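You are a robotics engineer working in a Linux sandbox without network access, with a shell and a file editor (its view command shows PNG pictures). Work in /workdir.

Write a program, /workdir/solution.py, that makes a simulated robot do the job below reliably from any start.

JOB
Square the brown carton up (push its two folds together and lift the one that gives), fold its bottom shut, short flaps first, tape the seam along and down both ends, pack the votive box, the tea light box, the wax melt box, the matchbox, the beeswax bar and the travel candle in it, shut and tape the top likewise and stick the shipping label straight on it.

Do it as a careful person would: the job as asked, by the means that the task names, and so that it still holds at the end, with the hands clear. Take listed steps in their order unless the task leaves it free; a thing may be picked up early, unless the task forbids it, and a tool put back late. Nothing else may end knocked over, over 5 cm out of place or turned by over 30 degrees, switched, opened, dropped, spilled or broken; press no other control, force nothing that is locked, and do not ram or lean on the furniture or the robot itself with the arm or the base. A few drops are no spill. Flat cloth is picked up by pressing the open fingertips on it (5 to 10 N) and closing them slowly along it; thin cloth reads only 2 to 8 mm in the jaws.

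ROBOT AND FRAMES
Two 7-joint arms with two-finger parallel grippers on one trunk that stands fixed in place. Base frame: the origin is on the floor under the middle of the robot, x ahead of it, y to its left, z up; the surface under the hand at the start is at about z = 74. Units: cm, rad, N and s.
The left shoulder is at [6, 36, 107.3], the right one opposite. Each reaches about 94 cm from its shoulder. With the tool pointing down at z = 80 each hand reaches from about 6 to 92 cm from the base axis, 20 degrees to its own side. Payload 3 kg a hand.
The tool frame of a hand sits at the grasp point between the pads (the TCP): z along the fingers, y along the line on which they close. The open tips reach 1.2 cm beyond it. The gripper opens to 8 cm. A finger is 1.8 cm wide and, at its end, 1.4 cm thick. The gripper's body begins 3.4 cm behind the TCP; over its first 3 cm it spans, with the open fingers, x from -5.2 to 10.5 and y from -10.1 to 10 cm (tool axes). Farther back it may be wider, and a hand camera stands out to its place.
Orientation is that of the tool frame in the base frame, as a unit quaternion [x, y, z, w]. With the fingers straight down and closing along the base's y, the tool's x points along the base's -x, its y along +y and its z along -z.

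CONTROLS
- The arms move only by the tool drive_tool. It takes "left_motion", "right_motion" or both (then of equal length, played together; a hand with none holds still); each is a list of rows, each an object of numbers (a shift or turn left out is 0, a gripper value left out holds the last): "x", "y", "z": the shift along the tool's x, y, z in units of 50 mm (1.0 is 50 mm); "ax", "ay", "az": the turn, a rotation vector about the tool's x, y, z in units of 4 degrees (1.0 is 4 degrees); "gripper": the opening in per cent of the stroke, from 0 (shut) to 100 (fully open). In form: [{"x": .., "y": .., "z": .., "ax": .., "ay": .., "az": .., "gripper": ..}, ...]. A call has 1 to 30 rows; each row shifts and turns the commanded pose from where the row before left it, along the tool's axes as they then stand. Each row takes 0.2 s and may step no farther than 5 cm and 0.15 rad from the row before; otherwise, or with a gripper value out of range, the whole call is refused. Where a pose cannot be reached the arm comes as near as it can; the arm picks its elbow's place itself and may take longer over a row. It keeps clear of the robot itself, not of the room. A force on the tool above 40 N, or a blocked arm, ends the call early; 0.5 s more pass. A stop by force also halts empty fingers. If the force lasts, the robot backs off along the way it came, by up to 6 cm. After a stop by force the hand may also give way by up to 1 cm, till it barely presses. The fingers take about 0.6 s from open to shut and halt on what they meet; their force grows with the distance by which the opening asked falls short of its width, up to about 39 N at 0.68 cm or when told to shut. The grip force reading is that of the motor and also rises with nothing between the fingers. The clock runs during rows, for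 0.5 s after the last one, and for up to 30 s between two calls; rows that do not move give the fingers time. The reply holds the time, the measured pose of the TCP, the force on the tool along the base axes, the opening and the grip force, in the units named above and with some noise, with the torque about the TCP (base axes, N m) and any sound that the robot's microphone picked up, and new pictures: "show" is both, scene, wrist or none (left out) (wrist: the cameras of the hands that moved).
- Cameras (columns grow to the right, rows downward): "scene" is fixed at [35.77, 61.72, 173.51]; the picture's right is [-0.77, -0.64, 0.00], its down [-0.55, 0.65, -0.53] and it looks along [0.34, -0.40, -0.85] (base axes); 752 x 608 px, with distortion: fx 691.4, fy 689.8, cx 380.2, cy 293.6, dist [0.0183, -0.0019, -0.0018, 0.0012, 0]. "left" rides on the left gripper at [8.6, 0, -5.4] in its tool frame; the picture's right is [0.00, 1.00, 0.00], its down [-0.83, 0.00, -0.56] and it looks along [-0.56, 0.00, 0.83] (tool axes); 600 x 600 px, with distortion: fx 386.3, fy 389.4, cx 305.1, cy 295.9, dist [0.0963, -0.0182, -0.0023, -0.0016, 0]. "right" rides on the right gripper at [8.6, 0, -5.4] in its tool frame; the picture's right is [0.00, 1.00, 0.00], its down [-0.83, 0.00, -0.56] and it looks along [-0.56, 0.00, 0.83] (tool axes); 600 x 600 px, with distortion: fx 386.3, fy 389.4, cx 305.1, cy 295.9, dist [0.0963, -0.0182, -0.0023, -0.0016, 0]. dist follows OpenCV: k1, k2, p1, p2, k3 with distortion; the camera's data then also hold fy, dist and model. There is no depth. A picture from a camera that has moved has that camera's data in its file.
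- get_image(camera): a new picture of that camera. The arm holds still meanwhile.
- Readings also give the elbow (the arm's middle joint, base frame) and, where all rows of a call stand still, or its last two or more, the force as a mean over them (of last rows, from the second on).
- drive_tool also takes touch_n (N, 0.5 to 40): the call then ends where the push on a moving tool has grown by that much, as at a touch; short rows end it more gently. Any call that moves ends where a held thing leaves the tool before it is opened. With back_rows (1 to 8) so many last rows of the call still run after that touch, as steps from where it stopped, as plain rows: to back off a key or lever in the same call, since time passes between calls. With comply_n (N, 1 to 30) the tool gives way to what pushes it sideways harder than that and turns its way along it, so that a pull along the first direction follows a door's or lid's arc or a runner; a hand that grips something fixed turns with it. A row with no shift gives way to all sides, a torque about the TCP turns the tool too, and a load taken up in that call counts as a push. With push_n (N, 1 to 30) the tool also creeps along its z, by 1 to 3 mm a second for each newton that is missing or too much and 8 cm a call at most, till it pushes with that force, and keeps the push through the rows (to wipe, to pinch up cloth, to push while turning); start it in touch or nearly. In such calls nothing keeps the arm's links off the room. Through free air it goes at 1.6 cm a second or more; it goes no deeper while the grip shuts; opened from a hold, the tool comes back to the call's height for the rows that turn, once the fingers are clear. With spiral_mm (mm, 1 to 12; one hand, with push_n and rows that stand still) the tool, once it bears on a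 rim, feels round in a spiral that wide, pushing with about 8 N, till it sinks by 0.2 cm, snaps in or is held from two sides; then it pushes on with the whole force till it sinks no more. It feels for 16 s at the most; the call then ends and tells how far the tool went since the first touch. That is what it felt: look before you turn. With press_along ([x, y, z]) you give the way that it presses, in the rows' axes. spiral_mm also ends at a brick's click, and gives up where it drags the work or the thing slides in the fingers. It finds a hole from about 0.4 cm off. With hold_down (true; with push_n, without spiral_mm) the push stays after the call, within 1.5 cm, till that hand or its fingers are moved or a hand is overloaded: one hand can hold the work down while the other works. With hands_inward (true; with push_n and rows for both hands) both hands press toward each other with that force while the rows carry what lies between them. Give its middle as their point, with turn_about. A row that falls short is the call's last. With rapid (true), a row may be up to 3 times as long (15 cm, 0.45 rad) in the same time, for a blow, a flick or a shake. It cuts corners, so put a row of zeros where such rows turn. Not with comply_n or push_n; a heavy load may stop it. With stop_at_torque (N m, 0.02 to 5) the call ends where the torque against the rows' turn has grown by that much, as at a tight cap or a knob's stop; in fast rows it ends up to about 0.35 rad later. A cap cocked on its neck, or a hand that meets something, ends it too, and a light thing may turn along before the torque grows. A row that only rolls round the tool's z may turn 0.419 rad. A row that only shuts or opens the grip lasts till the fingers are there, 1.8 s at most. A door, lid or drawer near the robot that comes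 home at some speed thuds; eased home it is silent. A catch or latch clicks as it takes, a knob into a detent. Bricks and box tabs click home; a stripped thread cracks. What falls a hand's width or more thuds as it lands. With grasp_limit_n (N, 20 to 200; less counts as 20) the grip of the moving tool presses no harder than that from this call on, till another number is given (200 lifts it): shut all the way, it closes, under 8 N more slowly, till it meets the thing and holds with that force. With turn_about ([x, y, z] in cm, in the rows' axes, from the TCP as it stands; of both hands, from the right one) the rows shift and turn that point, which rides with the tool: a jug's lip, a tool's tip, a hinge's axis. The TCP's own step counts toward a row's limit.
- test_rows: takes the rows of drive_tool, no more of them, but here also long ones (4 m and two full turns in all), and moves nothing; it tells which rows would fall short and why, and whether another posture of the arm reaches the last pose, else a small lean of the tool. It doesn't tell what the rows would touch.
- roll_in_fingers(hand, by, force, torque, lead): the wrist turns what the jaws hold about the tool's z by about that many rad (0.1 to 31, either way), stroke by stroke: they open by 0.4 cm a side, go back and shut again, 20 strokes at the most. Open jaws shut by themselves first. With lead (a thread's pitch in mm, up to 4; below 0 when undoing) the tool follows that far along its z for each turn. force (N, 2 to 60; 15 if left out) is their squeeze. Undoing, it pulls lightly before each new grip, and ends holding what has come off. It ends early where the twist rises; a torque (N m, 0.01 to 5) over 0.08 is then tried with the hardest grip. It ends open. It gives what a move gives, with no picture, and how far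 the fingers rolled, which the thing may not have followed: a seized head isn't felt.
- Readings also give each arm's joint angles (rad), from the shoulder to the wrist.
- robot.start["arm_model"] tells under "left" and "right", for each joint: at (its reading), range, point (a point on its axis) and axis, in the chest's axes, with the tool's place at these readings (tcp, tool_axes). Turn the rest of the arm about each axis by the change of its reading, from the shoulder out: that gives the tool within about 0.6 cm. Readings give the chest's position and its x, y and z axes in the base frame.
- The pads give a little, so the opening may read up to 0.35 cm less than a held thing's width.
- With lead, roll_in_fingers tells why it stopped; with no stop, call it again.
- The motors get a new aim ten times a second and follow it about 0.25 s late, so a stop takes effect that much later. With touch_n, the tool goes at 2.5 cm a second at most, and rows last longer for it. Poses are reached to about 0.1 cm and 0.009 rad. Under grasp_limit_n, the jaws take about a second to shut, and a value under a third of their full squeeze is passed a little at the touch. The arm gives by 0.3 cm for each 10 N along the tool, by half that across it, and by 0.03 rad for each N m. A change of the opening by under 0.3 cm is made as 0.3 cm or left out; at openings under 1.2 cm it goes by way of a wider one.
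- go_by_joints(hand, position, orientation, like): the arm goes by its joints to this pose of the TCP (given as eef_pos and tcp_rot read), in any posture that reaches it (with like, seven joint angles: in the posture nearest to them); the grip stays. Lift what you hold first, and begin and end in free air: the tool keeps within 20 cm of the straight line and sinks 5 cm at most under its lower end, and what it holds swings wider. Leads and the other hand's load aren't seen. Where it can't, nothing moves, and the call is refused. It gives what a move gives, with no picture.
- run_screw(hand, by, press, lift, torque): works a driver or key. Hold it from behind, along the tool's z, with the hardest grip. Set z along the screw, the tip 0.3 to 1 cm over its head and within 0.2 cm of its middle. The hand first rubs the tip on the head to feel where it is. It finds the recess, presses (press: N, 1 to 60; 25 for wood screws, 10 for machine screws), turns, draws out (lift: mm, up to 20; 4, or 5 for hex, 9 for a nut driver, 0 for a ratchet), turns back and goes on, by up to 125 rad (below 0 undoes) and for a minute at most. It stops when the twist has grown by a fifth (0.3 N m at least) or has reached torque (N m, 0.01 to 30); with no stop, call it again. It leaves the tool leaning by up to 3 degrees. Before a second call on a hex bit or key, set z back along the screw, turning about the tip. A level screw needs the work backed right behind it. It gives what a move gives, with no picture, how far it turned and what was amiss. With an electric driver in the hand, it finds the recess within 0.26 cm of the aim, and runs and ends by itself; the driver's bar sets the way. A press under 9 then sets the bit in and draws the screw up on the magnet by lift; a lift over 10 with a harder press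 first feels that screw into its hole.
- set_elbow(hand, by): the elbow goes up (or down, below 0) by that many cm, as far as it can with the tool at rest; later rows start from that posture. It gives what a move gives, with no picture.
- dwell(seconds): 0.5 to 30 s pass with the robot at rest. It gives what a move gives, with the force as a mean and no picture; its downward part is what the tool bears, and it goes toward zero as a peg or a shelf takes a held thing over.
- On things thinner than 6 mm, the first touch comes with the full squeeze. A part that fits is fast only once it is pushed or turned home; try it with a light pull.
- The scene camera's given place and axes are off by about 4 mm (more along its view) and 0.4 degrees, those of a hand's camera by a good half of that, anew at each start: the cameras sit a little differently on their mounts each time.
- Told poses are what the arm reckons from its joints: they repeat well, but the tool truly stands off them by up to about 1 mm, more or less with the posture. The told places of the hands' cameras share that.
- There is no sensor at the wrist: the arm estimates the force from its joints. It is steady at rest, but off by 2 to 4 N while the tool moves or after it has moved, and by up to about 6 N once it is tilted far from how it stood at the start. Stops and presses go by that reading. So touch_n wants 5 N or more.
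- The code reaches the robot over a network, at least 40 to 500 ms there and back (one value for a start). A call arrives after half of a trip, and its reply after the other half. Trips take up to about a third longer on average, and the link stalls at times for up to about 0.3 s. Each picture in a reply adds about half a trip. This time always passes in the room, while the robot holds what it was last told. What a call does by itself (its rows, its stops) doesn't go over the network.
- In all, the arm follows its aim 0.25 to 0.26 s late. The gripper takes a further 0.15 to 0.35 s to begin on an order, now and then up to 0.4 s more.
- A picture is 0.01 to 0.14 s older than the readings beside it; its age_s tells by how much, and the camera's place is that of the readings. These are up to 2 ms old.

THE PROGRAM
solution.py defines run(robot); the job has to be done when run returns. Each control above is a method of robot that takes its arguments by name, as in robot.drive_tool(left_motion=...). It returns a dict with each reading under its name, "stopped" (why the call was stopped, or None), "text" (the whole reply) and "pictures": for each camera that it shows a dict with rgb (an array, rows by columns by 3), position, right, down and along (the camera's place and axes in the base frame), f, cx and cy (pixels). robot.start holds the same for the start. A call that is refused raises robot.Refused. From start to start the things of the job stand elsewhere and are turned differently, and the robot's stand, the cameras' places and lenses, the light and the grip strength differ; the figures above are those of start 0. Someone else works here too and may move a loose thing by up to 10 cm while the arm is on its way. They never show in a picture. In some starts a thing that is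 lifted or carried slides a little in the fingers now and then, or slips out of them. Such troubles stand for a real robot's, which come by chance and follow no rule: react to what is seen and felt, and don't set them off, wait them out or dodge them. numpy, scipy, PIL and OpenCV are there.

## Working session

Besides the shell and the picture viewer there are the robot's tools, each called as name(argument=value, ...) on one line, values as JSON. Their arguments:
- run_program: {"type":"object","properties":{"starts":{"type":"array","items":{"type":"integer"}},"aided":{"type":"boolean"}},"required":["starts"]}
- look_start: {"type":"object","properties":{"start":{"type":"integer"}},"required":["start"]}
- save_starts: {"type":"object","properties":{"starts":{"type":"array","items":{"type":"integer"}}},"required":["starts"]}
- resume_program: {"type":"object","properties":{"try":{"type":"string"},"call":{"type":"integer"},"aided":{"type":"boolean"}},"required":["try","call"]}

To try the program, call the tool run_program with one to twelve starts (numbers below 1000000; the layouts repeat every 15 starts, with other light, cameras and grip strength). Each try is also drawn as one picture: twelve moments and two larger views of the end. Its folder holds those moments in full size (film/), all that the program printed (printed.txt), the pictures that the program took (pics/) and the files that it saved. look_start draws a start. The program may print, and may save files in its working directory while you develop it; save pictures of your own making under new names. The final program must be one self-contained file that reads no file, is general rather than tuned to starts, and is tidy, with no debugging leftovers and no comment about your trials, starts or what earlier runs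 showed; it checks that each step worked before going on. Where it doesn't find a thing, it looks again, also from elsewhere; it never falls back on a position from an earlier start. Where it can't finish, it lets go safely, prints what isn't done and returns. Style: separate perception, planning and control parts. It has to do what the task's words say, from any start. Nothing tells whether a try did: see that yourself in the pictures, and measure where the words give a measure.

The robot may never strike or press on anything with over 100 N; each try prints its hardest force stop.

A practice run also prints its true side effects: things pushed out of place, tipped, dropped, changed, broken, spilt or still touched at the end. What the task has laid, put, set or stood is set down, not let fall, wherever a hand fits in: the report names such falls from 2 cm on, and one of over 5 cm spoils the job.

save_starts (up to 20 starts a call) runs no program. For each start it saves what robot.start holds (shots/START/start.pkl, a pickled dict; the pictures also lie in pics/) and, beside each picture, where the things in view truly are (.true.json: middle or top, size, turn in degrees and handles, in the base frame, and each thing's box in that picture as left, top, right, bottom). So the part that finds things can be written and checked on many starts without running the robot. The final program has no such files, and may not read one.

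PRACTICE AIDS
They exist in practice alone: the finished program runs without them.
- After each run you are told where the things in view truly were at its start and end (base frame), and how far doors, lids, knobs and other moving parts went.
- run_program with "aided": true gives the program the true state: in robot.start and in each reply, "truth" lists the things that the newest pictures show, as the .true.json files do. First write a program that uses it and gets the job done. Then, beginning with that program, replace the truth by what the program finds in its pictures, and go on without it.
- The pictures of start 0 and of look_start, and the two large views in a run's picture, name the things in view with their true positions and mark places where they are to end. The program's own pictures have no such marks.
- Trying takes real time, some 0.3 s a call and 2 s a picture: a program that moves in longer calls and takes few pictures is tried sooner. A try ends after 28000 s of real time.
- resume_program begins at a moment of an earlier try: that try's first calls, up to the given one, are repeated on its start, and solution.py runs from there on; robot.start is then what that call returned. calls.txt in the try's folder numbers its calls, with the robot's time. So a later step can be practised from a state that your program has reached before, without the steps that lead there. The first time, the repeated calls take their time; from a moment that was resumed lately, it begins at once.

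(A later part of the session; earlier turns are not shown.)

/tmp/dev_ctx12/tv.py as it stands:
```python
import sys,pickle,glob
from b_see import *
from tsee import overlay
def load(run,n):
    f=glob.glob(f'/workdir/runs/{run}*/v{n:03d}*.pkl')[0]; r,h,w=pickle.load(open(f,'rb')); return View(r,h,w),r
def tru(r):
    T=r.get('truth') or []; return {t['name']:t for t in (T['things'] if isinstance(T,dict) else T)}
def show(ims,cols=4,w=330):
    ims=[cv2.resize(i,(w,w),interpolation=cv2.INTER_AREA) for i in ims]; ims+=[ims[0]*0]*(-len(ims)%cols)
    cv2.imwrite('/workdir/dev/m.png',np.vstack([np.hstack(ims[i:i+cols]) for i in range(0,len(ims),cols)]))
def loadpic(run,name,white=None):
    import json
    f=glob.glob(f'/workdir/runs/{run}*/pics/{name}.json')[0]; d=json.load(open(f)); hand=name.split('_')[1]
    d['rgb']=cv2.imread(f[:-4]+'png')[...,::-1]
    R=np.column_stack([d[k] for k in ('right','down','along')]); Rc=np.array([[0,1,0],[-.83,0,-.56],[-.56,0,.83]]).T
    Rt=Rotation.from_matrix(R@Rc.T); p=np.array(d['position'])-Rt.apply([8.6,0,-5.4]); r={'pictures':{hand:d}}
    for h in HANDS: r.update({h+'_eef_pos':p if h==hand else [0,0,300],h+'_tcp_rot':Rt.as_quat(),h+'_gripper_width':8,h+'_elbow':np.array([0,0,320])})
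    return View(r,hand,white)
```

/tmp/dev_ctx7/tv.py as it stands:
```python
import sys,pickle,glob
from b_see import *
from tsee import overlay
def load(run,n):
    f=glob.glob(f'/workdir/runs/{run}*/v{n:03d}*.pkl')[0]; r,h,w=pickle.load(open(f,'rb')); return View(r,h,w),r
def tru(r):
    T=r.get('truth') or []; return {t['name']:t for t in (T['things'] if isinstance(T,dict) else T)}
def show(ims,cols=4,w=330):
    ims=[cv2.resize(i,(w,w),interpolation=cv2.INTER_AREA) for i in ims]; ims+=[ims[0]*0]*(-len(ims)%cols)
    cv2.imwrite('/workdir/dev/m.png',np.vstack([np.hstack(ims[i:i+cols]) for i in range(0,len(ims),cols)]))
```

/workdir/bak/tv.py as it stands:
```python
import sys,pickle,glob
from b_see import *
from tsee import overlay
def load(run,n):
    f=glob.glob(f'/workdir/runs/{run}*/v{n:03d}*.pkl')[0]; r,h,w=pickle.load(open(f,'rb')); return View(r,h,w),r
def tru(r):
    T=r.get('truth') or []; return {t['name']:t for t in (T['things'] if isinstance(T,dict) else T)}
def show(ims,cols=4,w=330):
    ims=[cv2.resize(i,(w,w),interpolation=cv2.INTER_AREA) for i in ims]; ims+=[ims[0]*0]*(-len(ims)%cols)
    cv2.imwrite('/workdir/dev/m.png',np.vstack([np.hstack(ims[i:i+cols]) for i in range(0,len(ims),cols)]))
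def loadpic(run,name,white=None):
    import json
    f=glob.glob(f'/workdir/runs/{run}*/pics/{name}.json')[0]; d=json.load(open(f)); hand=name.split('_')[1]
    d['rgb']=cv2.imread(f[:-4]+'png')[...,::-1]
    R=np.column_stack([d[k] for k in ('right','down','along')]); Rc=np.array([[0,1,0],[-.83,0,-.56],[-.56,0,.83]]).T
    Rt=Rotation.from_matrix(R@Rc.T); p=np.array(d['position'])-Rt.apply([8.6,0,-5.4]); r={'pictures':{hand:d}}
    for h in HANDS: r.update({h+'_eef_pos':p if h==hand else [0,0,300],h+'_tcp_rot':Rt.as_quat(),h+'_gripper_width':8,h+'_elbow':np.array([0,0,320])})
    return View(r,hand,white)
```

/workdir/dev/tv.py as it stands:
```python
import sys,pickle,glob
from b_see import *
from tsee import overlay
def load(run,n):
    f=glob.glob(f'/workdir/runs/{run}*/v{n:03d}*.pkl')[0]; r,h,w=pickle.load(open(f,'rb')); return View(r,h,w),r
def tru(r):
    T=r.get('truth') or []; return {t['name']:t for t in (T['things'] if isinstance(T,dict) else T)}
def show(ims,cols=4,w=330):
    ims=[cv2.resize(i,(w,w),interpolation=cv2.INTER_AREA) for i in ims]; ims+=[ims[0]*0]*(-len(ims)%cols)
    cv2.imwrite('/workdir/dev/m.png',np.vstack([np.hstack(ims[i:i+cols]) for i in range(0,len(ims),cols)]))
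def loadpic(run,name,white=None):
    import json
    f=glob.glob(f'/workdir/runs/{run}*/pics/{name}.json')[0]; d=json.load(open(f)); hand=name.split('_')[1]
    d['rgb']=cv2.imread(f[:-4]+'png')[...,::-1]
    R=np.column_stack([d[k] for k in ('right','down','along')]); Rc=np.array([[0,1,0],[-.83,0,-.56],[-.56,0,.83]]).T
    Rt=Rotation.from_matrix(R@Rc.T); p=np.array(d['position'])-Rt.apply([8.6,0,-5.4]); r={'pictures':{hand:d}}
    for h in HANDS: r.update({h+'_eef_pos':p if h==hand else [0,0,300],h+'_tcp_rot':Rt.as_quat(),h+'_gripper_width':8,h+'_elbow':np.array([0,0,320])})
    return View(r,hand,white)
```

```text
truly, at the start (base frame, cm): brown carton middle [71.1, 8.8, 74.2], turned -81.0 degrees; votive box middle [60.5, 31.1, 76.1], turned 55.0 degrees; brown carton inside top [66.7, 8.1, 82.3], turned -81.0 degrees; tea light box middle [79.3, 29.5, 75.7], turned -174.0 degrees; wax melt box middle [82.7, 50.9, 75.4], turned -12.0 degrees; matchbox middle [78.5, 40.7, 74.9], turned 83.0 degrees; beeswax bar middle [89.4, 19.3, 75.1], turned -179.0 degrees; travel candle middle [63.3, 45.2, 75.8], turned -115.0 degrees; shipping label middle [72.3, -44.7, 81.5], turned -94.0 degrees; brown carton back bottom flap middle [64.7, -8.4, 75.1], turned to 0.0 degrees (shut 90.0, open 0.0); brown carton left bottom flap middle [62.0, 10.4, 74.8], turned to 0.0 degrees (shut 90.0, open 0.0); brown carton back wall middle [73.7, -7.0, 75.1], turned to 178.0 degrees (shut 90.0, open 0.0); brown carton front bottom flap middle [62.1, 7.3, 74.2], turned to 0.0 degrees (shut 90.0, open 0.0); brown carton left wall middle [70.6, 11.8, 74.8], turned to 2.0 degrees (shut 90.0, open 0.0); red tape gun middle [80.8, -26.3, 76.9], turned 10.0 degrees; brown carton back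 top flap middle [82.7, -5.5, 75.1], turned to 0.0 degrees (shut 90.0, open 0.0)
truly, at the end (base frame, cm): brown carton middle [63.1, 15.4, 79.2], turned -3.0 degrees; votive box middle [60.5, 31.1, 76.1], turned 55.0 degrees; brown carton inside top [62.7, 7.3, 74.8], turned -3.0 degrees; tea light box middle [79.3, 29.5, 75.7], turned -174.0 degrees; wax melt box middle [82.7, 50.9, 75.4], turned -12.0 degrees; matchbox middle [78.5, 40.7, 74.9], turned 83.0 degrees; beeswax bar middle [89.4, 19.3, 75.1], turned -179.0 degrees; travel candle middle [63.3, 45.2, 75.8], turned -115.0 degrees; shipping label middle [72.3, -44.7, 81.5], turned -94.0 degrees; brown carton front top flap middle [62.9, 11.4, 84.6], turned to 86.1 degrees (shut 90.0, open 0.0); brown carton back top flap middle [62.7, 3.1, 84.6], turned to 86.3 degrees (shut 90.0, open 0.0); brown carton left top flap middle [55.7, 7.7, 83.9], turned to 89.5 degrees (shut 90.0, open 0.0); red tape gun middle [91.9, -27.7, 78.6], turned -15.0 degrees; brown carton right top flap middle [69.9, 6.9, 83.9], turned to 89.5 degrees (shut 90.0, open 0.0); brown carton back wall middle [62.4, -0.9, 79.2], turned to 90.8 degrees (shut 90.0, open 0.0); brown carton left wall middle [51.6, 7.8, 79.2], turned to 89.2 degrees (shut 90.0, open 0.0)
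truly, parts that move: brown carton back bottom flap turns from 90 (shut) to 0 (open) degrees: 0 at the start, -2.6 to 90.3 on the way, 90.1 at the end; brown carton left bottom flap turns from 90 (shut) to 0 (open) degrees: 0 at the start, 0 to 112.8 on the way, 89.7 at the end; brown carton back wall turns from 90 (shut) to 0 (open) degrees: 178 at the start, 45 to 178 on the way, 90.8 at the end; brown carton front bottom flap turns from 90 (shut) to 0 (open) degrees: 0 at the start, -1.5 to 90.3 on the way, 90.1 at the end; brown carton left wall turns from 90 (shut) to 0 (open) degrees: 2 at the start, 2 to 109.8 on the way, 89.2 at the end; brown carton back top flap turns from 90 (shut) to 0 (open) degrees: 0 at the start, 0 to 90.3 on the way, 86.3 at the end; brown carton right bottom flap turns from 90 (shut) to 0 (open) degrees: -0 at the start, -0 to 114.9 on the way, 89.9 at the end; brown carton left top flap turns from 90 (shut) to 0 (open) degrees: 0 at the start, 0 to 115.3 on the way, 89.5 at the end
Trying again: stopped in row 26 (right hand): the held thing left the tool; the commanded pose is now the measured one
Could not put it back: the gun has slipped out of the fingers

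start 4: the program ran to its end; ended at 315 s after 155 calls; force stops 0; side effects: pc carton back bottom is still touched; pc carton front bottom is still touched; picture: runs/099_start4/film.png
truly, at the start (base frame, cm): brown carton middle [72.3, 7.5, 74.2], turned -97.0 degrees; votive box middle [82.1, 49.9, 76.1], turned 56.0 degrees; brown carton inside top [67.9, 8.1, 82.3], turned -97.0 degrees; tea light box middle [70.1, 39.2, 75.7], turned -96.0 degrees; wax melt box middle [70.7, 26.1, 75.4], turned -119.0 degrees; matchbox middle [92.1, 23.2, 74.9], turned 19.0 degrees; beeswax bar middle [81.2, 24.3, 75.1], turned -156.0 degrees; travel candle middle [61.5, 46.6, 75.8], turned 169.0 degrees; shipping label middle [80.3, -47.3, 81.5], turned -97.0 degrees; brown carton back wall middle [70.3, -8.4, 75.1], turned to 178.0 degrees (shut 90.0, open 0.0); brown carton right wall middle [69.9, -11.4, 74.5], turned to 2.0 degrees (shut 90.0, open 0.0); brown carton back bottom flap middle [61.2, -7.2, 75.1], turned to 0.0 degrees (shut 90.0, open 0.0); brown carton right bottom flap middle [61.3, -10.2, 74.5], turned to -0.0 degrees (shut 90.0, open 0.0); brown carton back top flap middle [79.4, -9.5, 75.1], turned to 0.0 degrees (shut 90.0, open 0.0); red tape gun middle [74.2, -29.4, 76.9], turned -1.0 degrees; brown carton front bottom flap middle [63.3, 8.7, 74.2], turned to 0.0 degrees (shut 90.0, open 0.0)
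truly, at the end (base frame, cm): brown carton middle [65.3, 14.8, 87.1], turned 171.0 degrees; votive box middle [82.1, 49.9, 76.1], turned 56.0 degrees; brown carton inside top [64.1, 6.8, 91.6], turned 171.0 degrees; tea light box middle [70.1, 39.2, 75.7], turned -96.0 degrees; matchbox middle [92.1, 23.2, 74.9], turned 19.0 degrees; beeswax bar middle [81.2, 24.3, 75.1], turned -156.0 degrees; travel candle middle [61.5, 46.6, 75.8], turned 169.0 degrees; shipping label middle [80.3, -47.3, 81.5], turned -97.0 degrees; brown carton right bottom flap middle [56.8, 7.8, 91.8], turned to 90.0 degrees (shut 90.0, open 0.0); brown carton front bottom flap middle [64.7, 10.8, 92.2], turned to 90.3 degrees (shut 90.0, open 0.0); brown carton back bottom flap middle [63.1, 2.7, 92.2], turned to 90.3 degrees (shut 90.0, open 0.0); brown carton right wall middle [52.8, 8.4, 87.1], turned to 88.8 degrees (shut 90.0, open 0.0); brown carton left bottom flap middle [70.9, 5.8, 91.8], turned to 90.0 degrees (shut 90.0, open 0.0); brown carton back wall middle [62.5, -1.3, 87.1], turned to 91.2 degrees (shut 90.0, open 0.0); brown carton left wall middle [75.0, 5.1, 87.1], turned to 88.8 degrees (shut 90.0, open 0.0); brown carton right top flap middle [52.8, 8.5, 78.4], turned to 0.0 degrees (shut 90.0, open 0.0)
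truly, parts that move: brown carton back wall turns from 90 (shut) to 0 (open) degrees: 178 at the start, 45 to 178 on the way, 91.2 at the end; brown carton right wall turns from 90 (shut) to 0 (open) degrees: 2 at the start, 2 to 135 on the way, 88.8 at the end; brown carton back bottom flap turns from 90 (shut) to 0 (open) degrees: 0 at the start, -2.6 to 90.3 on the way, 90.3 at the end; brown carton right bottom flap turns from 90 (shut) to 0 (open) degrees: -0 at the start, -0 to 114.2 on the way, 90 at the end; brown carton back top flap turns from 90 (shut) to 0 (open) degrees: 0 at the start, -0.1 to 0.1 on the way, -0.1 at the end; brown carton front bottom flap turns from 90 (shut) to 0 (open) degrees: 0 at the start, -1.5 to 90.3 on the way, 90.3 at the end; brown carton left bottom flap turns from 90 (shut) to 0 (open) degrees: 0 at the start, 0 to 114.2 on the way, 90 at the end; brown carton left wall turns from 90 (shut) to 0 (open) degrees: 2 at the start, 2 to 107.6 on the way, 88.8 at the end

start 5: the program ran to its end; ended at 613 s after 295 calls; force stops 0; side effects: pc carton back top is still touched; pc carton front top is still touched; picture: runs/099_start5/film.png
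truly, at the start (base frame, cm): brown carton middle [73.0, 18.0, 74.2], turned -90.0 degrees; votive box middle [61.6, 35.3, 76.1], turned 82.0 degrees; brown carton inside top [68.5, 18.0, 82.3], turned -90.0 degrees; tea light box middle [67.4, 52.5, 75.7], turned 165.0 degrees; wax melt box middle [83.0, 57.3, 75.4], turned -156.0 degrees; matchbox middle [76.6, 33.6, 74.9], turned -75.0 degrees; beeswax bar middle [91.4, 19.4, 75.1], turned -45.0 degrees; travel candle middle [56.2, 49.1, 75.8], turned -73.0 degrees; shipping label middle [77.5, -34.0, 81.5], turned -90.0 degrees; brown carton back bottom flap middle [63.9, 2.0, 75.1], turned to 0.0 degrees (shut 90.0, open 0.0); brown carton right bottom flap middle [64.3, -1.0, 74.5], turned to -0.0 degrees (shut 90.0, open 0.0); brown carton back wall middle [73.0, 2.0, 75.1], turned to 178.0 degrees (shut 90.0, open 0.0); red tape gun middle [73.9, -19.1, 76.9], turned 10.0 degrees; brown carton front bottom flap middle [63.9, 18.0, 74.2], turned to 0.0 degrees (shut 90.0, open 0.0); brown carton left bottom flap middle [64.3, 21.0, 74.8], turned to 0.0 degrees (shut 90.0, open 0.0); brown carton back top flap middle [82.1, 2.0, 75.1], turned to 0.0 degrees (shut 90.0, open 0.0)
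truly, at the end (base frame, cm): brown carton middle [62.4, 15.3, 79.2], turned -2.0 degrees; votive box middle [61.6, 35.3, 76.1], turned 82.0 degrees; brown carton inside top [62.1, 7.1, 74.8], turned -2.0 degrees; tea light box middle [67.4, 52.5, 75.7], turned 165.0 degrees; wax melt box middle [83.0, 57.3, 75.4], turned -156.0 degrees; matchbox middle [76.6, 33.6, 74.9], turned -75.0 degrees; beeswax bar middle [91.4, 19.4, 75.1], turned -45.0 degrees; travel candle middle [56.2, 49.1, 75.8], turned -73.0 degrees; shipping label middle [77.5, -34.0, 81.5], turned -90.0 degrees; brown carton front top flap middle [62.2, 11.2, 84.3], turned to 90.3 degrees (shut 90.0, open 0.0); brown carton back top flap middle [62.6, 3.0, 84.3], turned to 90.3 degrees (shut 90.0, open 0.0); brown carton left top flap middle [55.3, 7.5, 83.9], turned to 90.0 degrees (shut 90.0, open 0.0); brown carton right top flap middle [69.5, 6.7, 83.9], turned to 90.0 degrees (shut 90.0, open 0.0); brown carton back wall middle [62.4, -1.1, 79.2], turned to 92.3 degrees (shut 90.0, open 0.0); brown carton left wall middle [51.2, 7.5, 79.2], turned to 87.7 degrees (shut 90.0, open 0.0); brown carton left bottom flap middle [55.3, 7.5, 74.5], turned to 89.7 degrees (shut 90.0, open 0.0)
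truly, parts that move: brown carton back bottom flap turns from 90 (shut) to 0 (open) degrees: 0 at the start, -3.2 to 90.3 on the way, 90.1 at the end; brown carton right bottom flap turns from 90 (shut) to 0 (open) degrees: -0 at the start, -0 to 115.5 on the way, 89.9 at the end; brown carton back wall turns from 90 (shut) to 0 (open) degrees: 178 at the start, 45 to 178 on the way, 92.3 at the end; brown carton front bottom flap turns from 90 (shut) to 0 (open) degrees: 0 at the start, -1.5 to 90.3 on the way, 90.1 at the end; brown carton left bottom flap turns from 90 (shut) to 0 (open) degrees: 0 at the start, 0 to 113.3 on the way, 89.7 at the end; brown carton back top flap turns from 90 (shut) to 0 (open) degrees: 0 at the start, -1.3 to 90.3 on the way, 90.3 at the end; brown carton left wall turns from 90 (shut) to 0 (open) degrees: 2 at the start, 2 to 107.7 on the way, 87.7 at the end; brown carton right wall turns from 90 (shut) to 0 (open) degrees: 2 at the start, 2 to 135 on the way, 87.6 at the end
Trying again: stopped in row 5 (right hand): the held thing left the tool; the commanded pose is now the measured one
Could not put it back: the gun has slipped out of the fingers

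start 6: the program ran to its end; ended at 287 s after 155 calls; force stops 0; side effects: pc carton back bottom is still touched; pc carton front bottom is still touched; picture: runs/099_start6/film.png
truly, at the start (base frame, cm): brown carton middle [63.2, 25.2, 74.2], turned -86.0 degrees; votive box middle [80.9, 41.4, 76.1], turned 28.0 degrees; brown carton inside top [58.8, 24.9, 82.3], turned -86.0 degrees; tea light box middle [86.2, 70.2, 75.7], turned 38.0 degrees; wax melt box middle [65.0, 47.3, 75.4], turned 169.0 degrees; matchbox middle [90.2, 32.1, 74.9], turned 159.0 degrees; beeswax bar middle [88.4, 47.3, 75.1], turned 69.0 degrees; travel candle middle [60.8, 61.8, 75.8], turned -158.0 degrees; shipping label middle [90.8, -24.8, 81.5], turned -96.0 degrees; brown carton back bottom flap middle [55.1, 8.7, 75.1], turned to 0.0 degrees (shut 90.0, open 0.0); brown carton back wall middle [64.2, 9.3, 75.1], turned to 178.0 degrees (shut 90.0, open 0.0); brown carton front bottom flap middle [54.1, 24.6, 74.2], turned to 0.0 degrees (shut 90.0, open 0.0); brown carton left bottom flap middle [54.3, 27.7, 74.8], turned to 0.0 degrees (shut 90.0, open 0.0); brown carton back top flap middle [73.4, 9.9, 75.1], turned to 0.0 degrees (shut 90.0, open 0.0); red tape gun middle [72.1, -7.9, 76.9], turned 12.0 degrees; brown carton left wall middle [63.0, 28.2, 74.8], turned to 2.0 degrees (shut 90.0, open 0.0)
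truly, at the end (base frame, cm): brown carton middle [62.4, 20.6, 87.1], turned 173.0 degrees; votive box middle [80.9, 41.4, 76.1], turned 28.0 degrees; brown carton inside top [61.4, 12.5, 91.6], turned 173.0 degrees; tea light box middle [86.2, 70.2, 75.7], turned 38.0 degrees; wax melt box middle [65.0, 47.3, 75.4], turned 169.0 degrees; matchbox middle [90.2, 32.1, 74.9], turned 159.0 degrees; beeswax bar middle [88.4, 47.3, 75.1], turned 69.0 degrees; travel candle middle [60.8, 61.8, 75.8], turned -158.0 degrees; shipping label middle [90.8, -24.8, 81.5], turned -96.0 degrees; brown carton right bottom flap middle [54.2, 13.4, 91.8], turned to 90.0 degrees (shut 90.0, open 0.0); brown carton front bottom flap middle [61.9, 16.6, 92.2], turned to 90.3 degrees (shut 90.0, open 0.0); brown carton back bottom flap middle [60.6, 8.5, 92.2], turned to 90.3 degrees (shut 90.0, open 0.0); brown carton left bottom flap middle [68.3, 11.7, 91.8], turned to 90.0 degrees (shut 90.0, open 0.0); brown carton right wall middle [50.1, 13.9, 87.1], turned to 88.9 degrees (shut 90.0, open 0.0); brown carton back wall middle [60.0, 4.4, 87.1], turned to 91.1 degrees (shut 90.0, open 0.0); brown carton left wall middle [72.3, 11.1, 87.1], turned to 88.9 degrees (shut 90.0, open 0.0)
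truly, parts that move: brown carton back bottom flap turns from 90 (shut) to 0 (open) degrees: 0 at the start, -3.7 to 90.3 on the way, 90.3 at the end; brown carton back wall turns from 90 (shut) to 0 (open) degrees: 178 at the start, 45 to 178 on the way, 91.1 at the end; brown carton front bottom flap turns from 90 (shut) to 0 (open) degrees: 0 at the start, -1.5 to 90.3 on the way, 90.3 at the end; brown carton left bottom flap turns from 90 (shut) to 0 (open) degrees: 0 at the start, 0 to 114.6 on the way, 90 at the end; brown carton back top flap turns from 90 (shut) to 0 (open) degrees: 0 at the start, -0.1 to 0.1 on the way, -0.1 at the end; brown carton left wall turns from 90 (shut) to 0 (open) degrees: 2 at the start, 2 to 109 on the way, 88.9 at the end; brown carton left top flap turns from 90 (shut) to 0 (open) degrees: 0 at the start, 0 to 0 on the way, 0 at the end; brown carton front top flap turns from 90 (shut) to 0 (open) degrees: 0 at the start, 0 to 0 on the way, 0 at the end

start 7: the program ran to its end; ended at 295 s after 154 calls; force stops 0; side effects: pc carton back bottom is still touched; pc carton front bottom is still touched; picture: runs/099_start7/film.png
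truly, at the start (base frame, cm): brown carton middle [68.2, 5.9, 74.2], turned -83.0 degrees; votive box middle [71.0, 35.7, 76.1], turned -68.0 degrees; brown carton inside top [63.8, 5.4, 82.3], turned -83.0 degrees; tea light box middle [63.8, 48.0, 75.7], turned 78.0 degrees; wax melt box middle [67.8, 24.4, 75.4], turned 171.0 degrees; matchbox middle [57.9, 35.2, 74.9], turned 123.0 degrees; beeswax bar middle [85.5, 29.7, 75.1], turned -145.0 degrees; travel candle middle [86.0, 17.8, 75.8], turned 178.0 degrees; shipping label middle [77.3, -46.3, 81.5], turned -115.0 degrees; brown carton back bottom flap middle [61.0, -11.0, 75.1], turned to 0.0 degrees (shut 90.0, open 0.0); brown carton back wall middle [70.0, -10.0, 75.1], turned to 178.0 degrees (shut 90.0, open 0.0); brown carton front bottom flap middle [59.1, 4.8, 74.2], turned to 0.0 degrees (shut 90.0, open 0.0); brown carton left bottom flap middle [59.2, 7.9, 74.8], turned to 0.0 degrees (shut 90.0, open 0.0); brown carton left wall middle [67.9, 8.9, 74.8], turned to 2.0 degrees (shut 90.0, open 0.0); red tape gun middle [73.4, -29.6, 76.9], turned 4.0 degrees; brown carton back top flap middle [79.1, -8.9, 75.1], turned to 0.0 degrees (shut 90.0, open 0.0)
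truly, at the end (base frame, cm): brown carton middle [64.9, 15.1, 87.1], turned 172.0 degrees; votive box middle [71.0, 35.7, 76.1], turned -68.0 degrees; brown carton inside top [63.7, 7.0, 91.6], turned 172.0 degrees; tea light box middle [63.8, 48.0, 75.7], turned 78.0 degrees; wax melt box middle [67.8, 24.5, 75.4], turned 173.0 degrees; matchbox middle [57.9, 35.2, 74.9], turned 123.0 degrees; beeswax bar middle [85.5, 29.7, 75.1], turned -145.0 degrees; travel candle middle [86.0, 17.8, 75.8], turned 178.0 degrees; shipping label middle [77.3, -46.3, 81.5], turned -115.0 degrees; brown carton right bottom flap middle [56.5, 8.0, 91.8], turned to 90.0 degrees (shut 90.0, open 0.0); brown carton front bottom flap middle [64.3, 11.1, 92.2], turned to 90.3 degrees (shut 90.0, open 0.0); brown carton back bottom flap middle [62.9, 3.0, 92.2], turned to 90.3 degrees (shut 90.0, open 0.0); brown carton left bottom flap middle [70.6, 6.1, 91.8], turned to 90.0 degrees (shut 90.0, open 0.0); brown carton right wall middle [52.5, 8.6, 87.1], turned to 89.0 degrees (shut 90.0, open 0.0); brown carton back wall middle [62.3, -1.0, 87.1], turned to 91.0 degrees (shut 90.0, open 0.0); brown carton left wall middle [74.6, 5.4, 87.1], turned to 89.0 degrees (shut 90.0, open 0.0)
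truly, parts that move: brown carton back bottom flap turns from 90 (shut) to 0 (open) degrees: 0 at the start, -2.6 to 90.3 on the way, 90.3 at the end; brown carton back wall turns from 90 (shut) to 0 (open) degrees: 178 at the start, 45 to 178 on the way, 91 at the end; brown carton front bottom flap turns from 90 (shut) to 0 (open) degrees: 0 at the start, -1.5 to 90.3 on the way, 90.3 at the end; brown carton left bottom flap turns from 90 (shut) to 0 (open) degrees: 0 at the start, 0 to 116.3 on the way, 90 at the end; brown carton left wall turns from 90 (shut) to 0 (open) degrees: 2 at the start, 2 to 109 on the way, 89 at the end; brown carton back top flap turns from 90 (shut) to 0 (open) degrees: 0 at the start, 0 to 0.5 on the way, 0.5 at the end; brown carton left top flap turns from 90 (shut) to 0 (open) degrees: 0 at the start, 0 to 0 on the way, -0 at the end; brown carton right bottom flap turns from 90 (shut) to 0 (open) degrees: -0 at the start, -0 to 116.1 on the way, 90 at the end

start 8: the program ran to its end; ended at 300 s after 155 calls; force stops 0; side effects: pc carton back bottom is still touched; pc carton front bottom is still touched; picture: runs/099_start8/film.png
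truly, at the start (base frame, cm): brown carton middle [70.7, 8.7, 74.2], turned -88.0 degrees; votive box middle [75.4, 28.2, 76.1], turned 56.0 degrees; brown carton inside top [66.3, 8.6, 82.3], turned -88.0 degrees; tea light box middle [67.2, 37.4, 75.7], turned 21.0 degrees; wax melt box middle [88.6, 38.7, 75.4], turned 131.0 degrees; matchbox middle [83.6, 28.1, 74.9], turned 73.0 degrees; beeswax bar middle [89.6, 13.2, 75.1], turned -154.0 degrees; travel candle middle [61.5, 50.0, 75.8], turned -156.0 degrees; shipping label middle [76.7, -46.4, 81.5], turned -79.0 degrees; brown carton back bottom flap middle [62.1, -7.5, 75.1], turned to 0.0 degrees (shut 90.0, open 0.0); brown carton right bottom flap middle [62.5, -10.5, 74.5], turned to -0.0 degrees (shut 90.0, open 0.0); brown carton back wall middle [71.2, -7.3, 75.1], turned to 178.0 degrees (shut 90.0, open 0.0); brown carton right wall middle [71.3, -10.3, 74.5], turned to 2.0 degrees (shut 90.0, open 0.0); brown carton front bottom flap middle [61.6, 8.5, 74.2], turned to 0.0 degrees (shut 90.0, open 0.0); brown carton left bottom flap middle [61.9, 11.5, 74.8], turned to 0.0 degrees (shut 90.0, open 0.0); brown carton back top flap middle [80.3, -7.0, 75.1], turned to 0.0 degrees (shut 90.0, open 0.0)
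truly, at the end (base frame, cm): brown carton middle [65.3, 14.2, 87.1], turned 171.0 degrees; votive box middle [75.4, 28.2, 76.1], turned 56.0 degrees; brown carton inside top [63.9, 6.1, 91.6], turned 171.0 degrees; tea light box middle [67.2, 37.4, 75.7], turned 21.0 degrees; wax melt box middle [88.6, 38.7, 75.4], turned 131.0 degrees; matchbox middle [83.6, 28.1, 74.9], turned 73.0 degrees; beeswax bar middle [87.0, 13.8, 75.1], turned -152.0 degrees; travel candle middle [61.5, 50.0, 75.8], turned -156.0 degrees; shipping label middle [76.7, -46.4, 81.5], turned -79.0 degrees; brown carton front bottom flap middle [64.6, 10.1, 92.2], turned to 90.3 degrees (shut 90.0, open 0.0); brown carton back bottom flap middle [62.6, 2.1, 92.2], turned to 90.3 degrees (shut 90.0, open 0.0); brown carton right bottom flap middle [56.6, 7.1, 91.8], turned to 90.0 degrees (shut 90.0, open 0.0); brown carton left bottom flap middle [70.7, 5.1, 91.8], turned to 90.0 degrees (shut 90.0, open 0.0); brown carton back wall middle [62.0, -1.9, 87.1], turned to 92.4 degrees (shut 90.0, open 0.0); brown carton right wall middle [52.6, 7.9, 87.1], turned to 87.6 degrees (shut 90.0, open 0.0); brown carton left wall middle [74.7, 4.3, 87.1], turned to 87.6 degrees (shut 90.0, open 0.0)
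truly, parts that move: brown carton back bottom flap turns from 90 (shut) to 0 (open) degrees: 0 at the start, -2.5 to 90.3 on the way, 90.3 at the end; brown carton right bottom flap turns from 90 (shut) to 0 (open) degrees: -0 at the start, -0 to 120.3 on the way, 90 at the end; brown carton back wall turns from 90 (shut) to 0 (open) degrees: 178 at the start, 45 to 178 on the way, 92.4 at the end; brown carton right wall turns from 90 (shut) to 0 (open) degrees: 2 at the start, 2 to 135 on the way, 87.6 at the end; brown carton front bottom flap turns from 90 (shut) to 0 (open) degrees: 0 at the start, -1.5 to 90.3 on the way, 90.3 at the end; brown carton left bottom flap turns from 90 (shut) to 0 (open) degrees: 0 at the start, 0 to 118.5 on the way, 90 at the end; brown carton back top flap turns from 90 (shut) to 0 (open) degrees: 0 at the start, 0 to 0.1 on the way, 0.1 at the end; brown carton left wall turns from 90 (shut) to 0 (open) degrees: 2 at the start, 2 to 109.3 on the way, 87.6 at the end

start 9: the program ran to its end; ended at 535 s after 271 calls; force stops 0; side effects: pc carton back top is still touched; pc carton front top is still touched; picture: runs/099_start9/film.png
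truly, at the start (base frame, cm): brown carton middle [72.4, 9.9, 74.2], turned -88.0 degrees; votive box middle [57.7, 26.8, 76.1], turned -109.0 degrees; brown carton inside top [67.9, 9.7, 82.3], turned -88.0 degrees; tea light box middle [72.0, 38.0, 75.7], turned -92.0 degrees; wax melt box middle [80.5, 40.4, 75.4], turned -44.0 degrees; matchbox middle [91.1, 33.8, 74.9], turned 81.0 degrees; beeswax bar middle [91.1, 16.7, 75.1], turned 94.0 degrees; travel candle middle [71.1, 47.2, 75.8], turned 75.0 degrees; shipping label middle [77.5, -44.0, 81.5], turned -90.0 degrees; brown carton left bottom flap middle [63.6, 12.6, 74.8], turned to 0.0 degrees (shut 90.0, open 0.0); brown carton front bottom flap middle [63.3, 9.5, 74.2], turned to 0.0 degrees (shut 90.0, open 0.0); brown carton back bottom flap middle [63.9, -6.4, 75.1], turned to 0.0 degrees (shut 90.0, open 0.0); brown carton left wall middle [72.3, 12.9, 74.8], turned to 2.0 degrees (shut 90.0, open 0.0); brown carton right bottom flap middle [64.4, -9.4, 74.5], turned to -0.0 degrees (shut 90.0, open 0.0)
truly, at the end (base frame, cm): brown carton middle [62.9, 16.0, 79.2], turned -2.0 degrees; votive box middle [57.7, 26.8, 76.1], turned -109.0 degrees; brown carton inside top [62.7, 7.9, 74.8], turned -2.0 degrees; tea light box middle [72.0, 38.0, 75.7], turned -92.0 degrees; wax melt box middle [80.5, 40.4, 75.4], turned -44.0 degrees; matchbox middle [91.1, 33.8, 74.9], turned 81.0 degrees; beeswax bar middle [91.1, 16.7, 75.1], turned 94.0 degrees; travel candle middle [71.1, 47.2, 75.8], turned 75.0 degrees; shipping label middle [77.5, -44.0, 81.5], turned -90.0 degrees; brown carton back top flap middle [62.9, 3.7, 84.3], turned to 90.3 degrees (shut 90.0, open 0.0); brown carton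 front top flap middle [62.8, 12.0, 84.3], turned to 90.3 degrees (shut 90.0, open 0.0); brown carton left top flap middle [55.7, 8.1, 83.9], turned to 90.0 degrees (shut 90.0, open 0.0); brown carton right top flap middle [70.0, 7.6, 83.9], turned to 90.0 degrees (shut 90.0, open 0.0); brown carton back wall middle [62.8, -0.3, 79.2], turned to 91.1 degrees (shut 90.0, open 0.0); brown carton left wall middle [51.7, 8.1, 79.2], turned to 88.9 degrees (shut 90.0, open 0.0); brown carton back bottom flap middle [62.9, 3.7, 74.2], turned to 90.0 degrees (shut 90.0, open 0.0)
truly, parts that move: brown carton left bottom flap turns from 90 (shut) to 0 (open) degrees: 0 at the start, 0 to 111.6 on the way, 89.8 at the end; brown carton front bottom flap turns from 90 (shut) to 0 (open) degrees: 0 at the start, -1.5 to 90.3 on the way, 90.1 at the end; brown carton back bottom flap turns from 90 (shut) to 0 (open) degrees: 0 at the start, -2.6 to 90.3 on the way, 90 at the end; brown carton left wall turns from 90 (shut) to 0 (open) degrees: 2 at the start, 2 to 110 on the way, 88.9 at the end; brown carton right bottom flap turns from 90 (shut) to 0 (open) degrees: -0 at the start, -0 to 116.2 on the way, 89.9 at the end; brown carton left top flap turns from 90 (shut) to 0 (open) degrees: 0 at the start, 0 to 113.6 on the way, 90 at the end; brown carton front top flap turns from 90 (shut) to 0 (open) degrees: 0 at the start, 0 to 90.3 on the way, 90.3 at the end; brown carton back wall turns from 90 (shut) to 0 (open) degrees: 178 at the start, 45 to 178 on the way, 91.1 at the end

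start 10: the program ran to its end; ended at 278 s after 155 calls; force stops 0; side effects: pc carton back bottom is still touched; pc carton front bottom is still touched; picture: runs/099_start10/film.png
truly, at the start (base frame, cm): brown carton middle [73.0, 18.0, 74.2], turned -90.0 degrees; votive box middle [63.5, 42.0, 76.1], turned 167.0 degrees; brown carton inside top [68.5, 18.0, 82.3], turned -90.0 degrees; tea light box middle [75.0, 38.0, 75.7], turned -59.0 degrees; wax melt box middle [88.9, 46.8, 75.4], turned -88.0 degrees; matchbox middle [90.4, 14.2, 74.9], turned -41.0 degrees; beeswax bar middle [81.7, 48.4, 75.1], turned 114.0 degrees; travel candle middle [55.8, 43.9, 75.8], turned -68.0 degrees; shipping label middle [77.5, -34.0, 81.5], turned -90.0 degrees; brown carton right bottom flap middle [64.3, -1.0, 74.5], turned to -0.0 degrees (shut 90.0, open 0.0); red tape gun middle [73.9, -19.1, 76.9], turned 10.0 degrees; brown carton back bottom flap middle [63.9, 2.0, 75.1], turned to 0.0 degrees (shut 90.0, open 0.0); brown carton back wall middle [73.0, 2.0, 75.1], turned to 178.0 degrees (shut 90.0, open 0.0); brown carton back top flap middle [82.1, 2.0, 75.1], turned to 0.0 degrees (shut 90.0, open 0.0); label feeder middle [80.1, -34.0, 77.7], turned -90.0 degrees; brown carton left bottom flap middle [64.3, 21.0, 74.8], turned to 0.0 degrees (shut 90.0, open 0.0)
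truly, at the end (base frame, cm): brown carton middle [65.2, 15.1, 87.1], turned 170.0 degrees; votive box middle [63.5, 42.0, 76.1], turned 167.0 degrees; brown carton inside top [63.8, 7.1, 91.6], turned 170.0 degrees; tea light box middle [75.0, 38.3, 75.7], turned -59.0 degrees; wax melt box middle [88.9, 46.8, 75.4], turned -88.0 degrees; matchbox middle [90.4, 14.2, 74.9], turned -41.0 degrees; beeswax bar middle [81.7, 48.4, 75.1], turned 114.0 degrees; travel candle middle [55.8, 43.9, 75.8], turned -68.0 degrees; shipping label middle [77.5, -34.0, 81.5], turned -90.0 degrees; brown carton right bottom flap middle [56.7, 8.3, 91.8], turned to 90.0 degrees (shut 90.0, open 0.0); brown carton front bottom flap middle [64.5, 11.1, 92.2], turned to 90.3 degrees (shut 90.0, open 0.0); brown carton back bottom flap middle [63.0, 3.0, 92.2], turned to 90.3 degrees (shut 90.0, open 0.0); brown carton right wall middle [52.7, 9.0, 87.1], turned to 89.4 degrees (shut 90.0, open 0.0); brown carton left bottom flap middle [70.8, 5.9, 91.8], turned to 90.0 degrees (shut 90.0, open 0.0); brown carton back wall middle [62.3, -1.0, 87.1], turned to 90.6 degrees (shut 90.0, open 0.0); brown carton left wall middle [74.8, 5.1, 87.1], turned to 89.4 degrees (shut 90.0, open 0.0)
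truly, parts that move: brown carton right bottom flap turns from 90 (shut) to 0 (open) degrees: -0 at the start, -0 to 121.2 on the way, 90 at the end; brown carton back bottom flap turns from 90 (shut) to 0 (open) degrees: 0 at the start, -2.5 to 90.3 on the way, 90.3 at the end; brown carton back wall turns from 90 (shut) to 0 (open) degrees: 178 at the start, 45 to 178 on the way, 90.6 at the end; brown carton back top flap turns from 90 (shut) to 0 (open) degrees: 0 at the start, 0 to 0.3 on the way, 0.3 at the end; brown carton left bottom flap turns from 90 (shut) to 0 (open) degrees: 0 at the start, 0 to 116.4 on the way, 90 at the end; brown carton front bottom flap turns from 90 (shut) to 0 (open) degrees: 0 at the start, -1.5 to 90.3 on the way, 90.3 at the end; brown carton left wall turns from 90 (shut) to 0 (open) degrees: 2 at the start, 2 to 109.6 on the way, 89.4 at the end; brown carton left top flap turns from 90 (shut) to 0 (open) degrees: 0 at the start, 0 to 0 on the way, -0 at the end

start 11: the program ran to its end; ended at 522 s after 276 calls; force stops 1, the hardest at 40 N; side effects: pc carton back top is still touched; pc carton front top is still touched; picture: runs/099_start11/film.png
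truly, at the start (base frame, cm): brown carton middle [73.0, 13.0, 74.2], turned -90.0 degrees; votive box middle [64.1, 35.0, 76.1], turned 16.0 degrees; brown carton inside top [68.5, 13.0, 82.3], turned -90.0 degrees; tea light box middle [62.7, 51.4, 75.7], turned 135.0 degrees; wax melt box middle [85.7, 52.2, 75.4], turned 72.0 degrees; matchbox middle [72.9, 51.0, 74.9], turned -83.0 degrees; beeswax bar middle [76.0, 35.2, 75.1], turned -173.0 degrees; travel candle middle [84.7, 31.7, 75.8], turned 138.0 degrees; shipping label middle [77.5, -39.0, 81.5], turned -90.0 degrees; brown carton back bottom flap middle [63.9, -3.0, 75.1], turned to 0.0 degrees (shut 90.0, open 0.0); brown carton back wall middle [73.0, -3.0, 75.1], turned to 178.0 degrees (shut 90.0, open 0.0); red tape gun middle [73.9, -24.1, 76.9], turned 10.0 degrees; brown carton front bottom flap middle [63.9, 13.0, 74.2], turned to 0.0 degrees (shut 90.0, open 0.0); brown carton back top flap middle [82.1, -3.0, 75.1], turned to 0.0 degrees (shut 90.0, open 0.0); brown carton left bottom flap middle [64.3, 16.0, 74.8], turned to 0.0 degrees (shut 90.0, open 0.0); brown carton left wall middle [73.0, 16.0, 74.8], turned to 2.0 degrees (shut 90.0, open 0.0)
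truly, at the end (base frame, cm): brown carton middle [62.3, 15.6, 79.2], turned -3.0 degrees; votive box middle [64.1, 35.0, 76.1], turned 16.0 degrees; brown carton inside top [61.9, 7.5, 74.8], turned -3.0 degrees; tea light box middle [62.7, 51.4, 75.7], turned 135.0 degrees; wax melt box middle [85.7, 52.2, 75.4], turned 72.0 degrees; matchbox middle [72.9, 51.0, 74.9], turned -83.0 degrees; beeswax bar middle [76.0, 35.2, 75.1], turned -173.0 degrees; travel candle middle [84.7, 31.7, 75.8], turned 138.0 degrees; shipping label middle [77.5, -39.0, 81.5], turned -90.0 degrees; brown carton front top flap middle [62.1, 11.6, 84.6], turned to 85.4 degrees (shut 90.0, open 0.0); brown carton back top flap middle [62.4, 3.3, 84.6], turned to 85.3 degrees (shut 90.0, open 0.0); brown carton left top flap middle [55.2, 7.9, 83.9], turned to 89.6 degrees (shut 90.0, open 0.0); brown carton right top flap middle [69.4, 6.9, 83.9], turned to 89.6 degrees (shut 90.0, open 0.0); brown carton back wall middle [62.2, -0.7, 79.2], turned to 92.4 degrees (shut 90.0, open 0.0); brown carton left wall middle [51.1, 8.0, 79.2], turned to 87.6 degrees (shut 90.0, open 0.0); brown carton front bottom flap middle [62.1, 11.6, 74.2], turned to 90.0 degrees (shut 90.0, open 0.0)
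truly, parts that move: brown carton back bottom flap turns from 90 (shut) to 0 (open) degrees: 0 at the start, -3 to 90.3 on the way, 90.1 at the end; brown carton back wall turns from 90 (shut) to 0 (open) degrees: 178 at the start, 45 to 178 on the way, 92.4 at the end; brown carton front bottom flap turns from 90 (shut) to 0 (open) degrees: 0 at the start, -1.5 to 90.3 on the way, 90 at the end; brown carton back top flap turns from 90 (shut) to 0 (open) degrees: 0 at the start, -1.2 to 90.3 on the way, 85.3 at the end; brown carton left bottom flap turns from 90 (shut) to 0 (open) degrees: 0 at the start, 0 to 121.8 on the way, 89.7 at the end; brown carton left wall turns from 90 (shut) to 0 (open) degrees: 2 at the start, 2 to 110.1 on the way, 87.6 at the end; brown carton right bottom flap turns from 90 (shut) to 0 (open) degrees: -0 at the start, -0 to 120.4 on the way, 89.9 at the end; brown carton left top flap turns from 90 (shut) to 0 (open) degrees: 0 at the start, 0 to 116.5 on the way, 89.6 at the end
```

```bash
cd /workdir/dev; for k in 0 1 2 3 4 5 6 7 8 9 10 11; do echo -n "$k: "; tr '\n' ' ' < ../runs/099_start$k/log.txt | grep -oE '(DROP|F |!).*' | sed -E 's/ [0-9.-]+,[0-9.-]+T[0-9.-]+F[0-9-]+[rs]*//g' | cut -c1-330; done; cat > p_.py <<'E'
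from tv import *
ims=[]
for k in range(12):
    f=sorted(glob.glob(f'/workdir/runs/099_start{k}/v*r.pkl'))[-1]
    r,h,w=pickle.load(open(f,'rb')); ims.append(np.ascontiguousarray(r['pictures'][h]['rgb'][:480,...,::-1]))
show(ims,4,380)
E
./rp p_.py
```

```text
0: DROP 0.6 upFalse [ 81.   3. 101.]; !144 _go_by_joints<jump<look<approach<start_tape: go_by_joints was refused: it found no way there; nothing moved; !145 _go_by_joints: right hand out of reach, approached as far as the arm can: row 27 (row 27: the arm is stretched; short by 0.2 cm and 0.105 rad); F right hand out of reach, appro
1: DROP 0.6 upFalse [ 79.   2. 101.]; !149 _go_by_joints<jump<look<approach<start_tape: go_by_joints was refused: it found no way there; nothing moved; !150 _go_by_joints: right hand out of reach, approached as far as the arm can: row 24 (row 24: the arm is stretched; short by 0.2 cm and 0.087 rad); F right hand out of reach, appro
2: DROP 1.0 upFalse [ 80.   4. 106.]; ~!155 _go_by_joints<jump<look<approach<start_tape: go_by_joints was refused: it found no way there; nothing moved; !156 _go_by_joints: right hand out of reach, approached as far as the arm can: row 16 (row 16: the arm is stretched; short by 2.5 cm and 0.07 rad); F right hand out of reach, appro
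3: !183 return_gun<put_gun_back: stopped in row 26 (right hand): the held thing left the tool; the commanded pose is now the measured one;  FAILED@183 stopped in row 26 (right hand): the held thing left the tool; the comm put_gun_back:2243 return_gun:1680 travel:1266;  L[64.7,13.5,93.9]F[-1,3,22]w8.0 R[73.1,-28.7,97.2]F[-2,2,0]w0.0
4: DROP 1.0 upFalse [ 81.   3. 106.]; ~!154 _go_by_joints<jump<look<approach<start_tape: go_by_joints was refused: it found no way there; nothing moved; !155 _go_by_joints: right hand out of reach, approached as far as the arm can: row 16 (row 16: the arm is stretched; short by 2.6 cm and 0.07 rad); F right hand out of reach, appro
5: !145 approach<start_tape: stopped in row 5 (right hand): the held thing left the tool; the commanded pose is now the measured one;  FAILED@145 stopped in row 5 (right hand): the held thing left the tool; the comma start_tape:2254 approach:1564 move:1248;  L[61.4,7.1,93.8]F[-2,2,24]w7.9 R[70.8,-21.0,81.4]F[-3,0,-1]w0.0;  FAILED@1
6: DROP 1.0 upFalse [ 78.   9. 106.]; ~!154 _go_by_joints<jump<look<approach<start_tape: go_by_joints was refused: it found no way there; nothing moved; !155 _go_by_joints: right hand out of reach, approached as far as the arm can: row 16 (row 16: the arm is stretched; short by 2.5 cm and 0.07 rad); F right hand out of reach, appro
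7: DROP 1.0 upFalse [ 81.   3. 106.]; ~!153 _go_by_joints<jump<look<approach<start_tape: go_by_joints was refused: it found no way there; nothing moved; !154 _go_by_joints: right hand out of reach, approached as far as the arm can: row 16 (row 16: the arm is stretched; short by 2.5 cm and 0.07 rad); F right hand out of reach, appro
8: DROP 1.0 upFalse [ 81.   1. 106.]; ~!154 _go_by_joints<jump<look<approach<start_tape: go_by_joints was refused: it found no way there; nothing moved; !155 _go_by_joints: right hand out of reach, approached as far as the arm can: row 16 (row 16: the arm is stretched; short by 2.4 cm and 0.07 rad); F right hand out of reach, appro
9: DROP 1.0 upTrue [81.  6. 98.]; !270 _go_by_joints<jump<look<approach<start_tape: go_by_joints was refused: it found no way there; nothing moved; !271 _go_by_joints: right hand out of reach, approached as far as the arm can: row 27 (row 27: the arm is stretched; short by 0.2 cm and 0.105 rad); F right hand out of reach, approache
10: DROP 0.6 upFalse [ 80.   1. 101.]; !154 _go_by_joints<jump<look<approach<start_tape: go_by_joints was refused: it found no way there; nothing moved; !155 _go_by_joints: right hand out of reach, approached as far as the arm can: row 24 (row 24: the arm is stretched; short by 0.2 cm and 0.105 rad); F right hand out of reach, appro
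11: DROP 0.6 upTrue [79.  4. 96.]; !271 set_jaw<approach<start_tape: stopped in row 1 (left hand): the force on the tool passed its limit at 40 N (the readings are from after the stop); the commanded; !275 _go_by_joints<jump<look<approach<start_tape: go_by_joints was refused: it found no way there; nothing moved; !276 _go_by_joints:
```

View /workdir/dev/m.png

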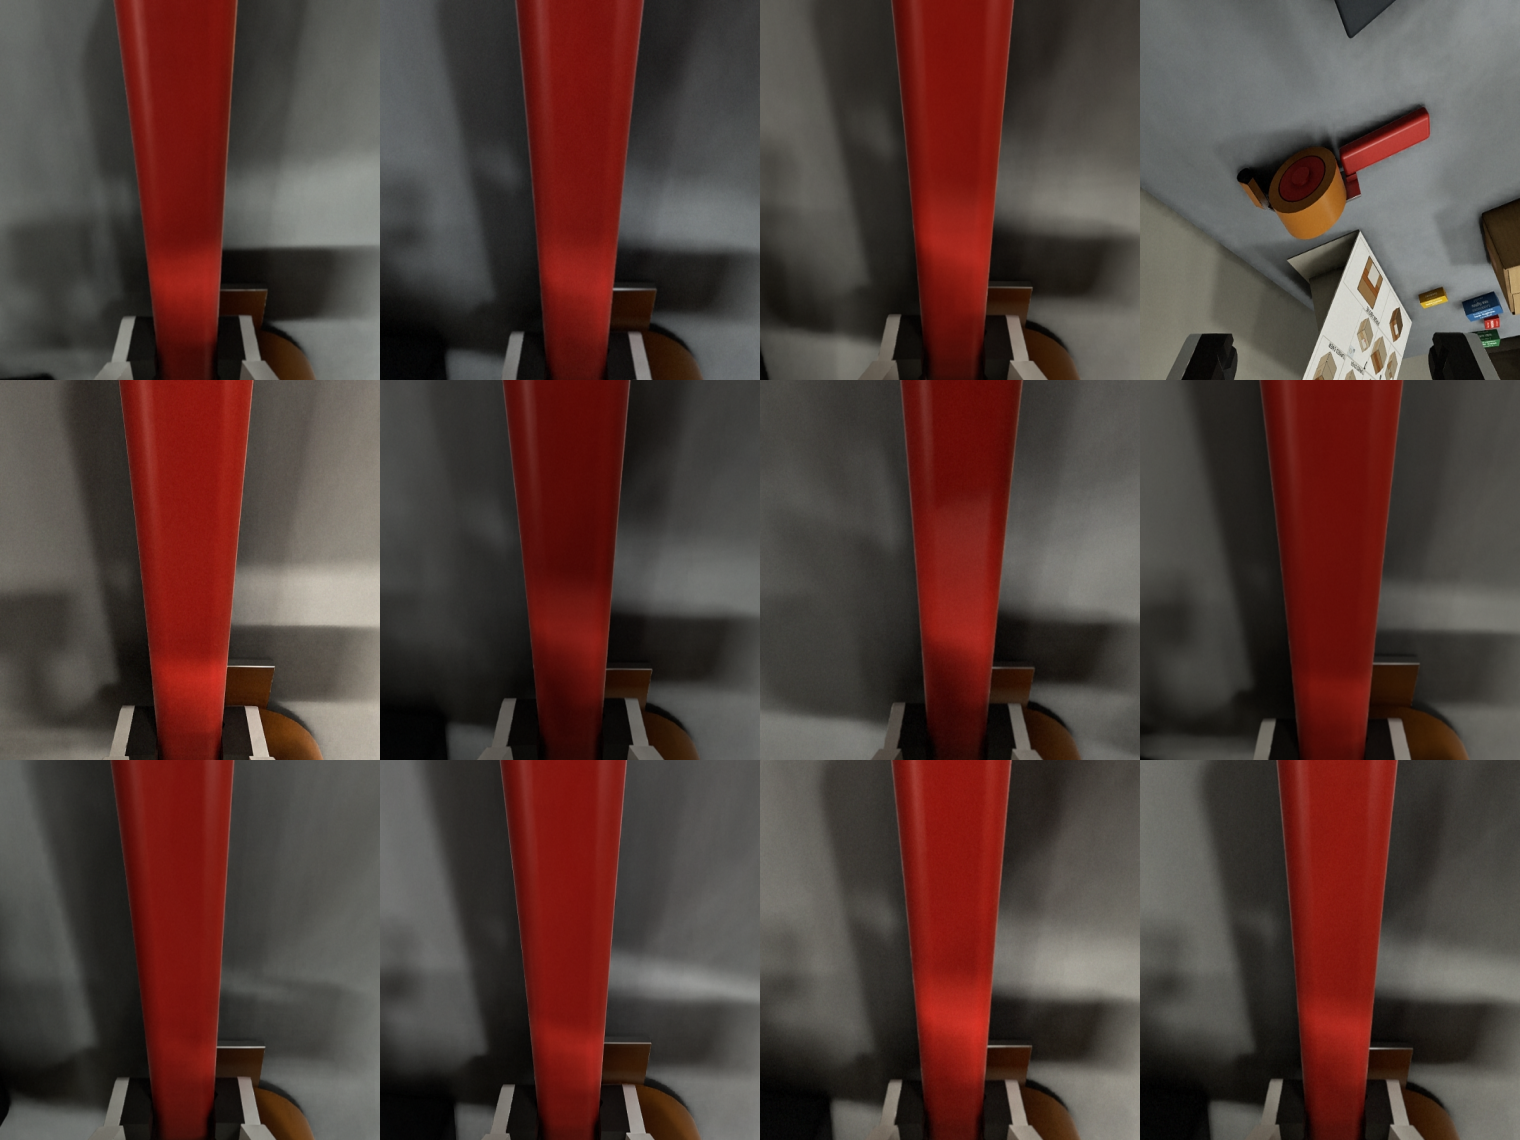

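```bash
cd /workdir/dev; tr '\n' ' ' < ../runs/099_start3/log.txt | grep -oE '!183.*' | sed -E 's/ [0-9.-]+,[0-9.-]+T[0-9.-]+F[0-9-]+[rs]*//g' | cut -c300-1500; cat > p_.py <<'E'
from tv import *
ims=[]
for k in range(12):
    f=sorted(glob.glob(f'/workdir/runs/099_start{k}/film/*.png'))[-1]
    im=cv2.imread(f); ims.append(im)
print(im.shape)
show(ims,4,390)
E
./rp p_.py
```

```text
R[73.1,-28.7,97.2]F[-2,2,0]w0.0;  FAILED@183 the gun has slipped out of the fingers put_gun_back:2243;  L[64.7,13.5,93.9]F[-1,3,22]w8.0 R[73.1,-28.7,97.2]F[-2,2,0]w0.0; C193 64,7,-7 s89; whole1 tails[1, 1]; C201 64,7,-7 s89; C222 63,8,0 s89; C226 63,8,0 s89; C242 63,8,-0 s89; C263 63,7,-2 s89; gun q0.42; gun q0.64; gun q0.69; stray r 92,-26,-10 n9; !271 slide_gun: stopped in row 1 (right hand): the force on the tool passed its limit at 41 N (the readings are from after the stop); the commande; F stopped in row 1 (right hand): the force on the tool passed ; 
(400, 640, 3)
```

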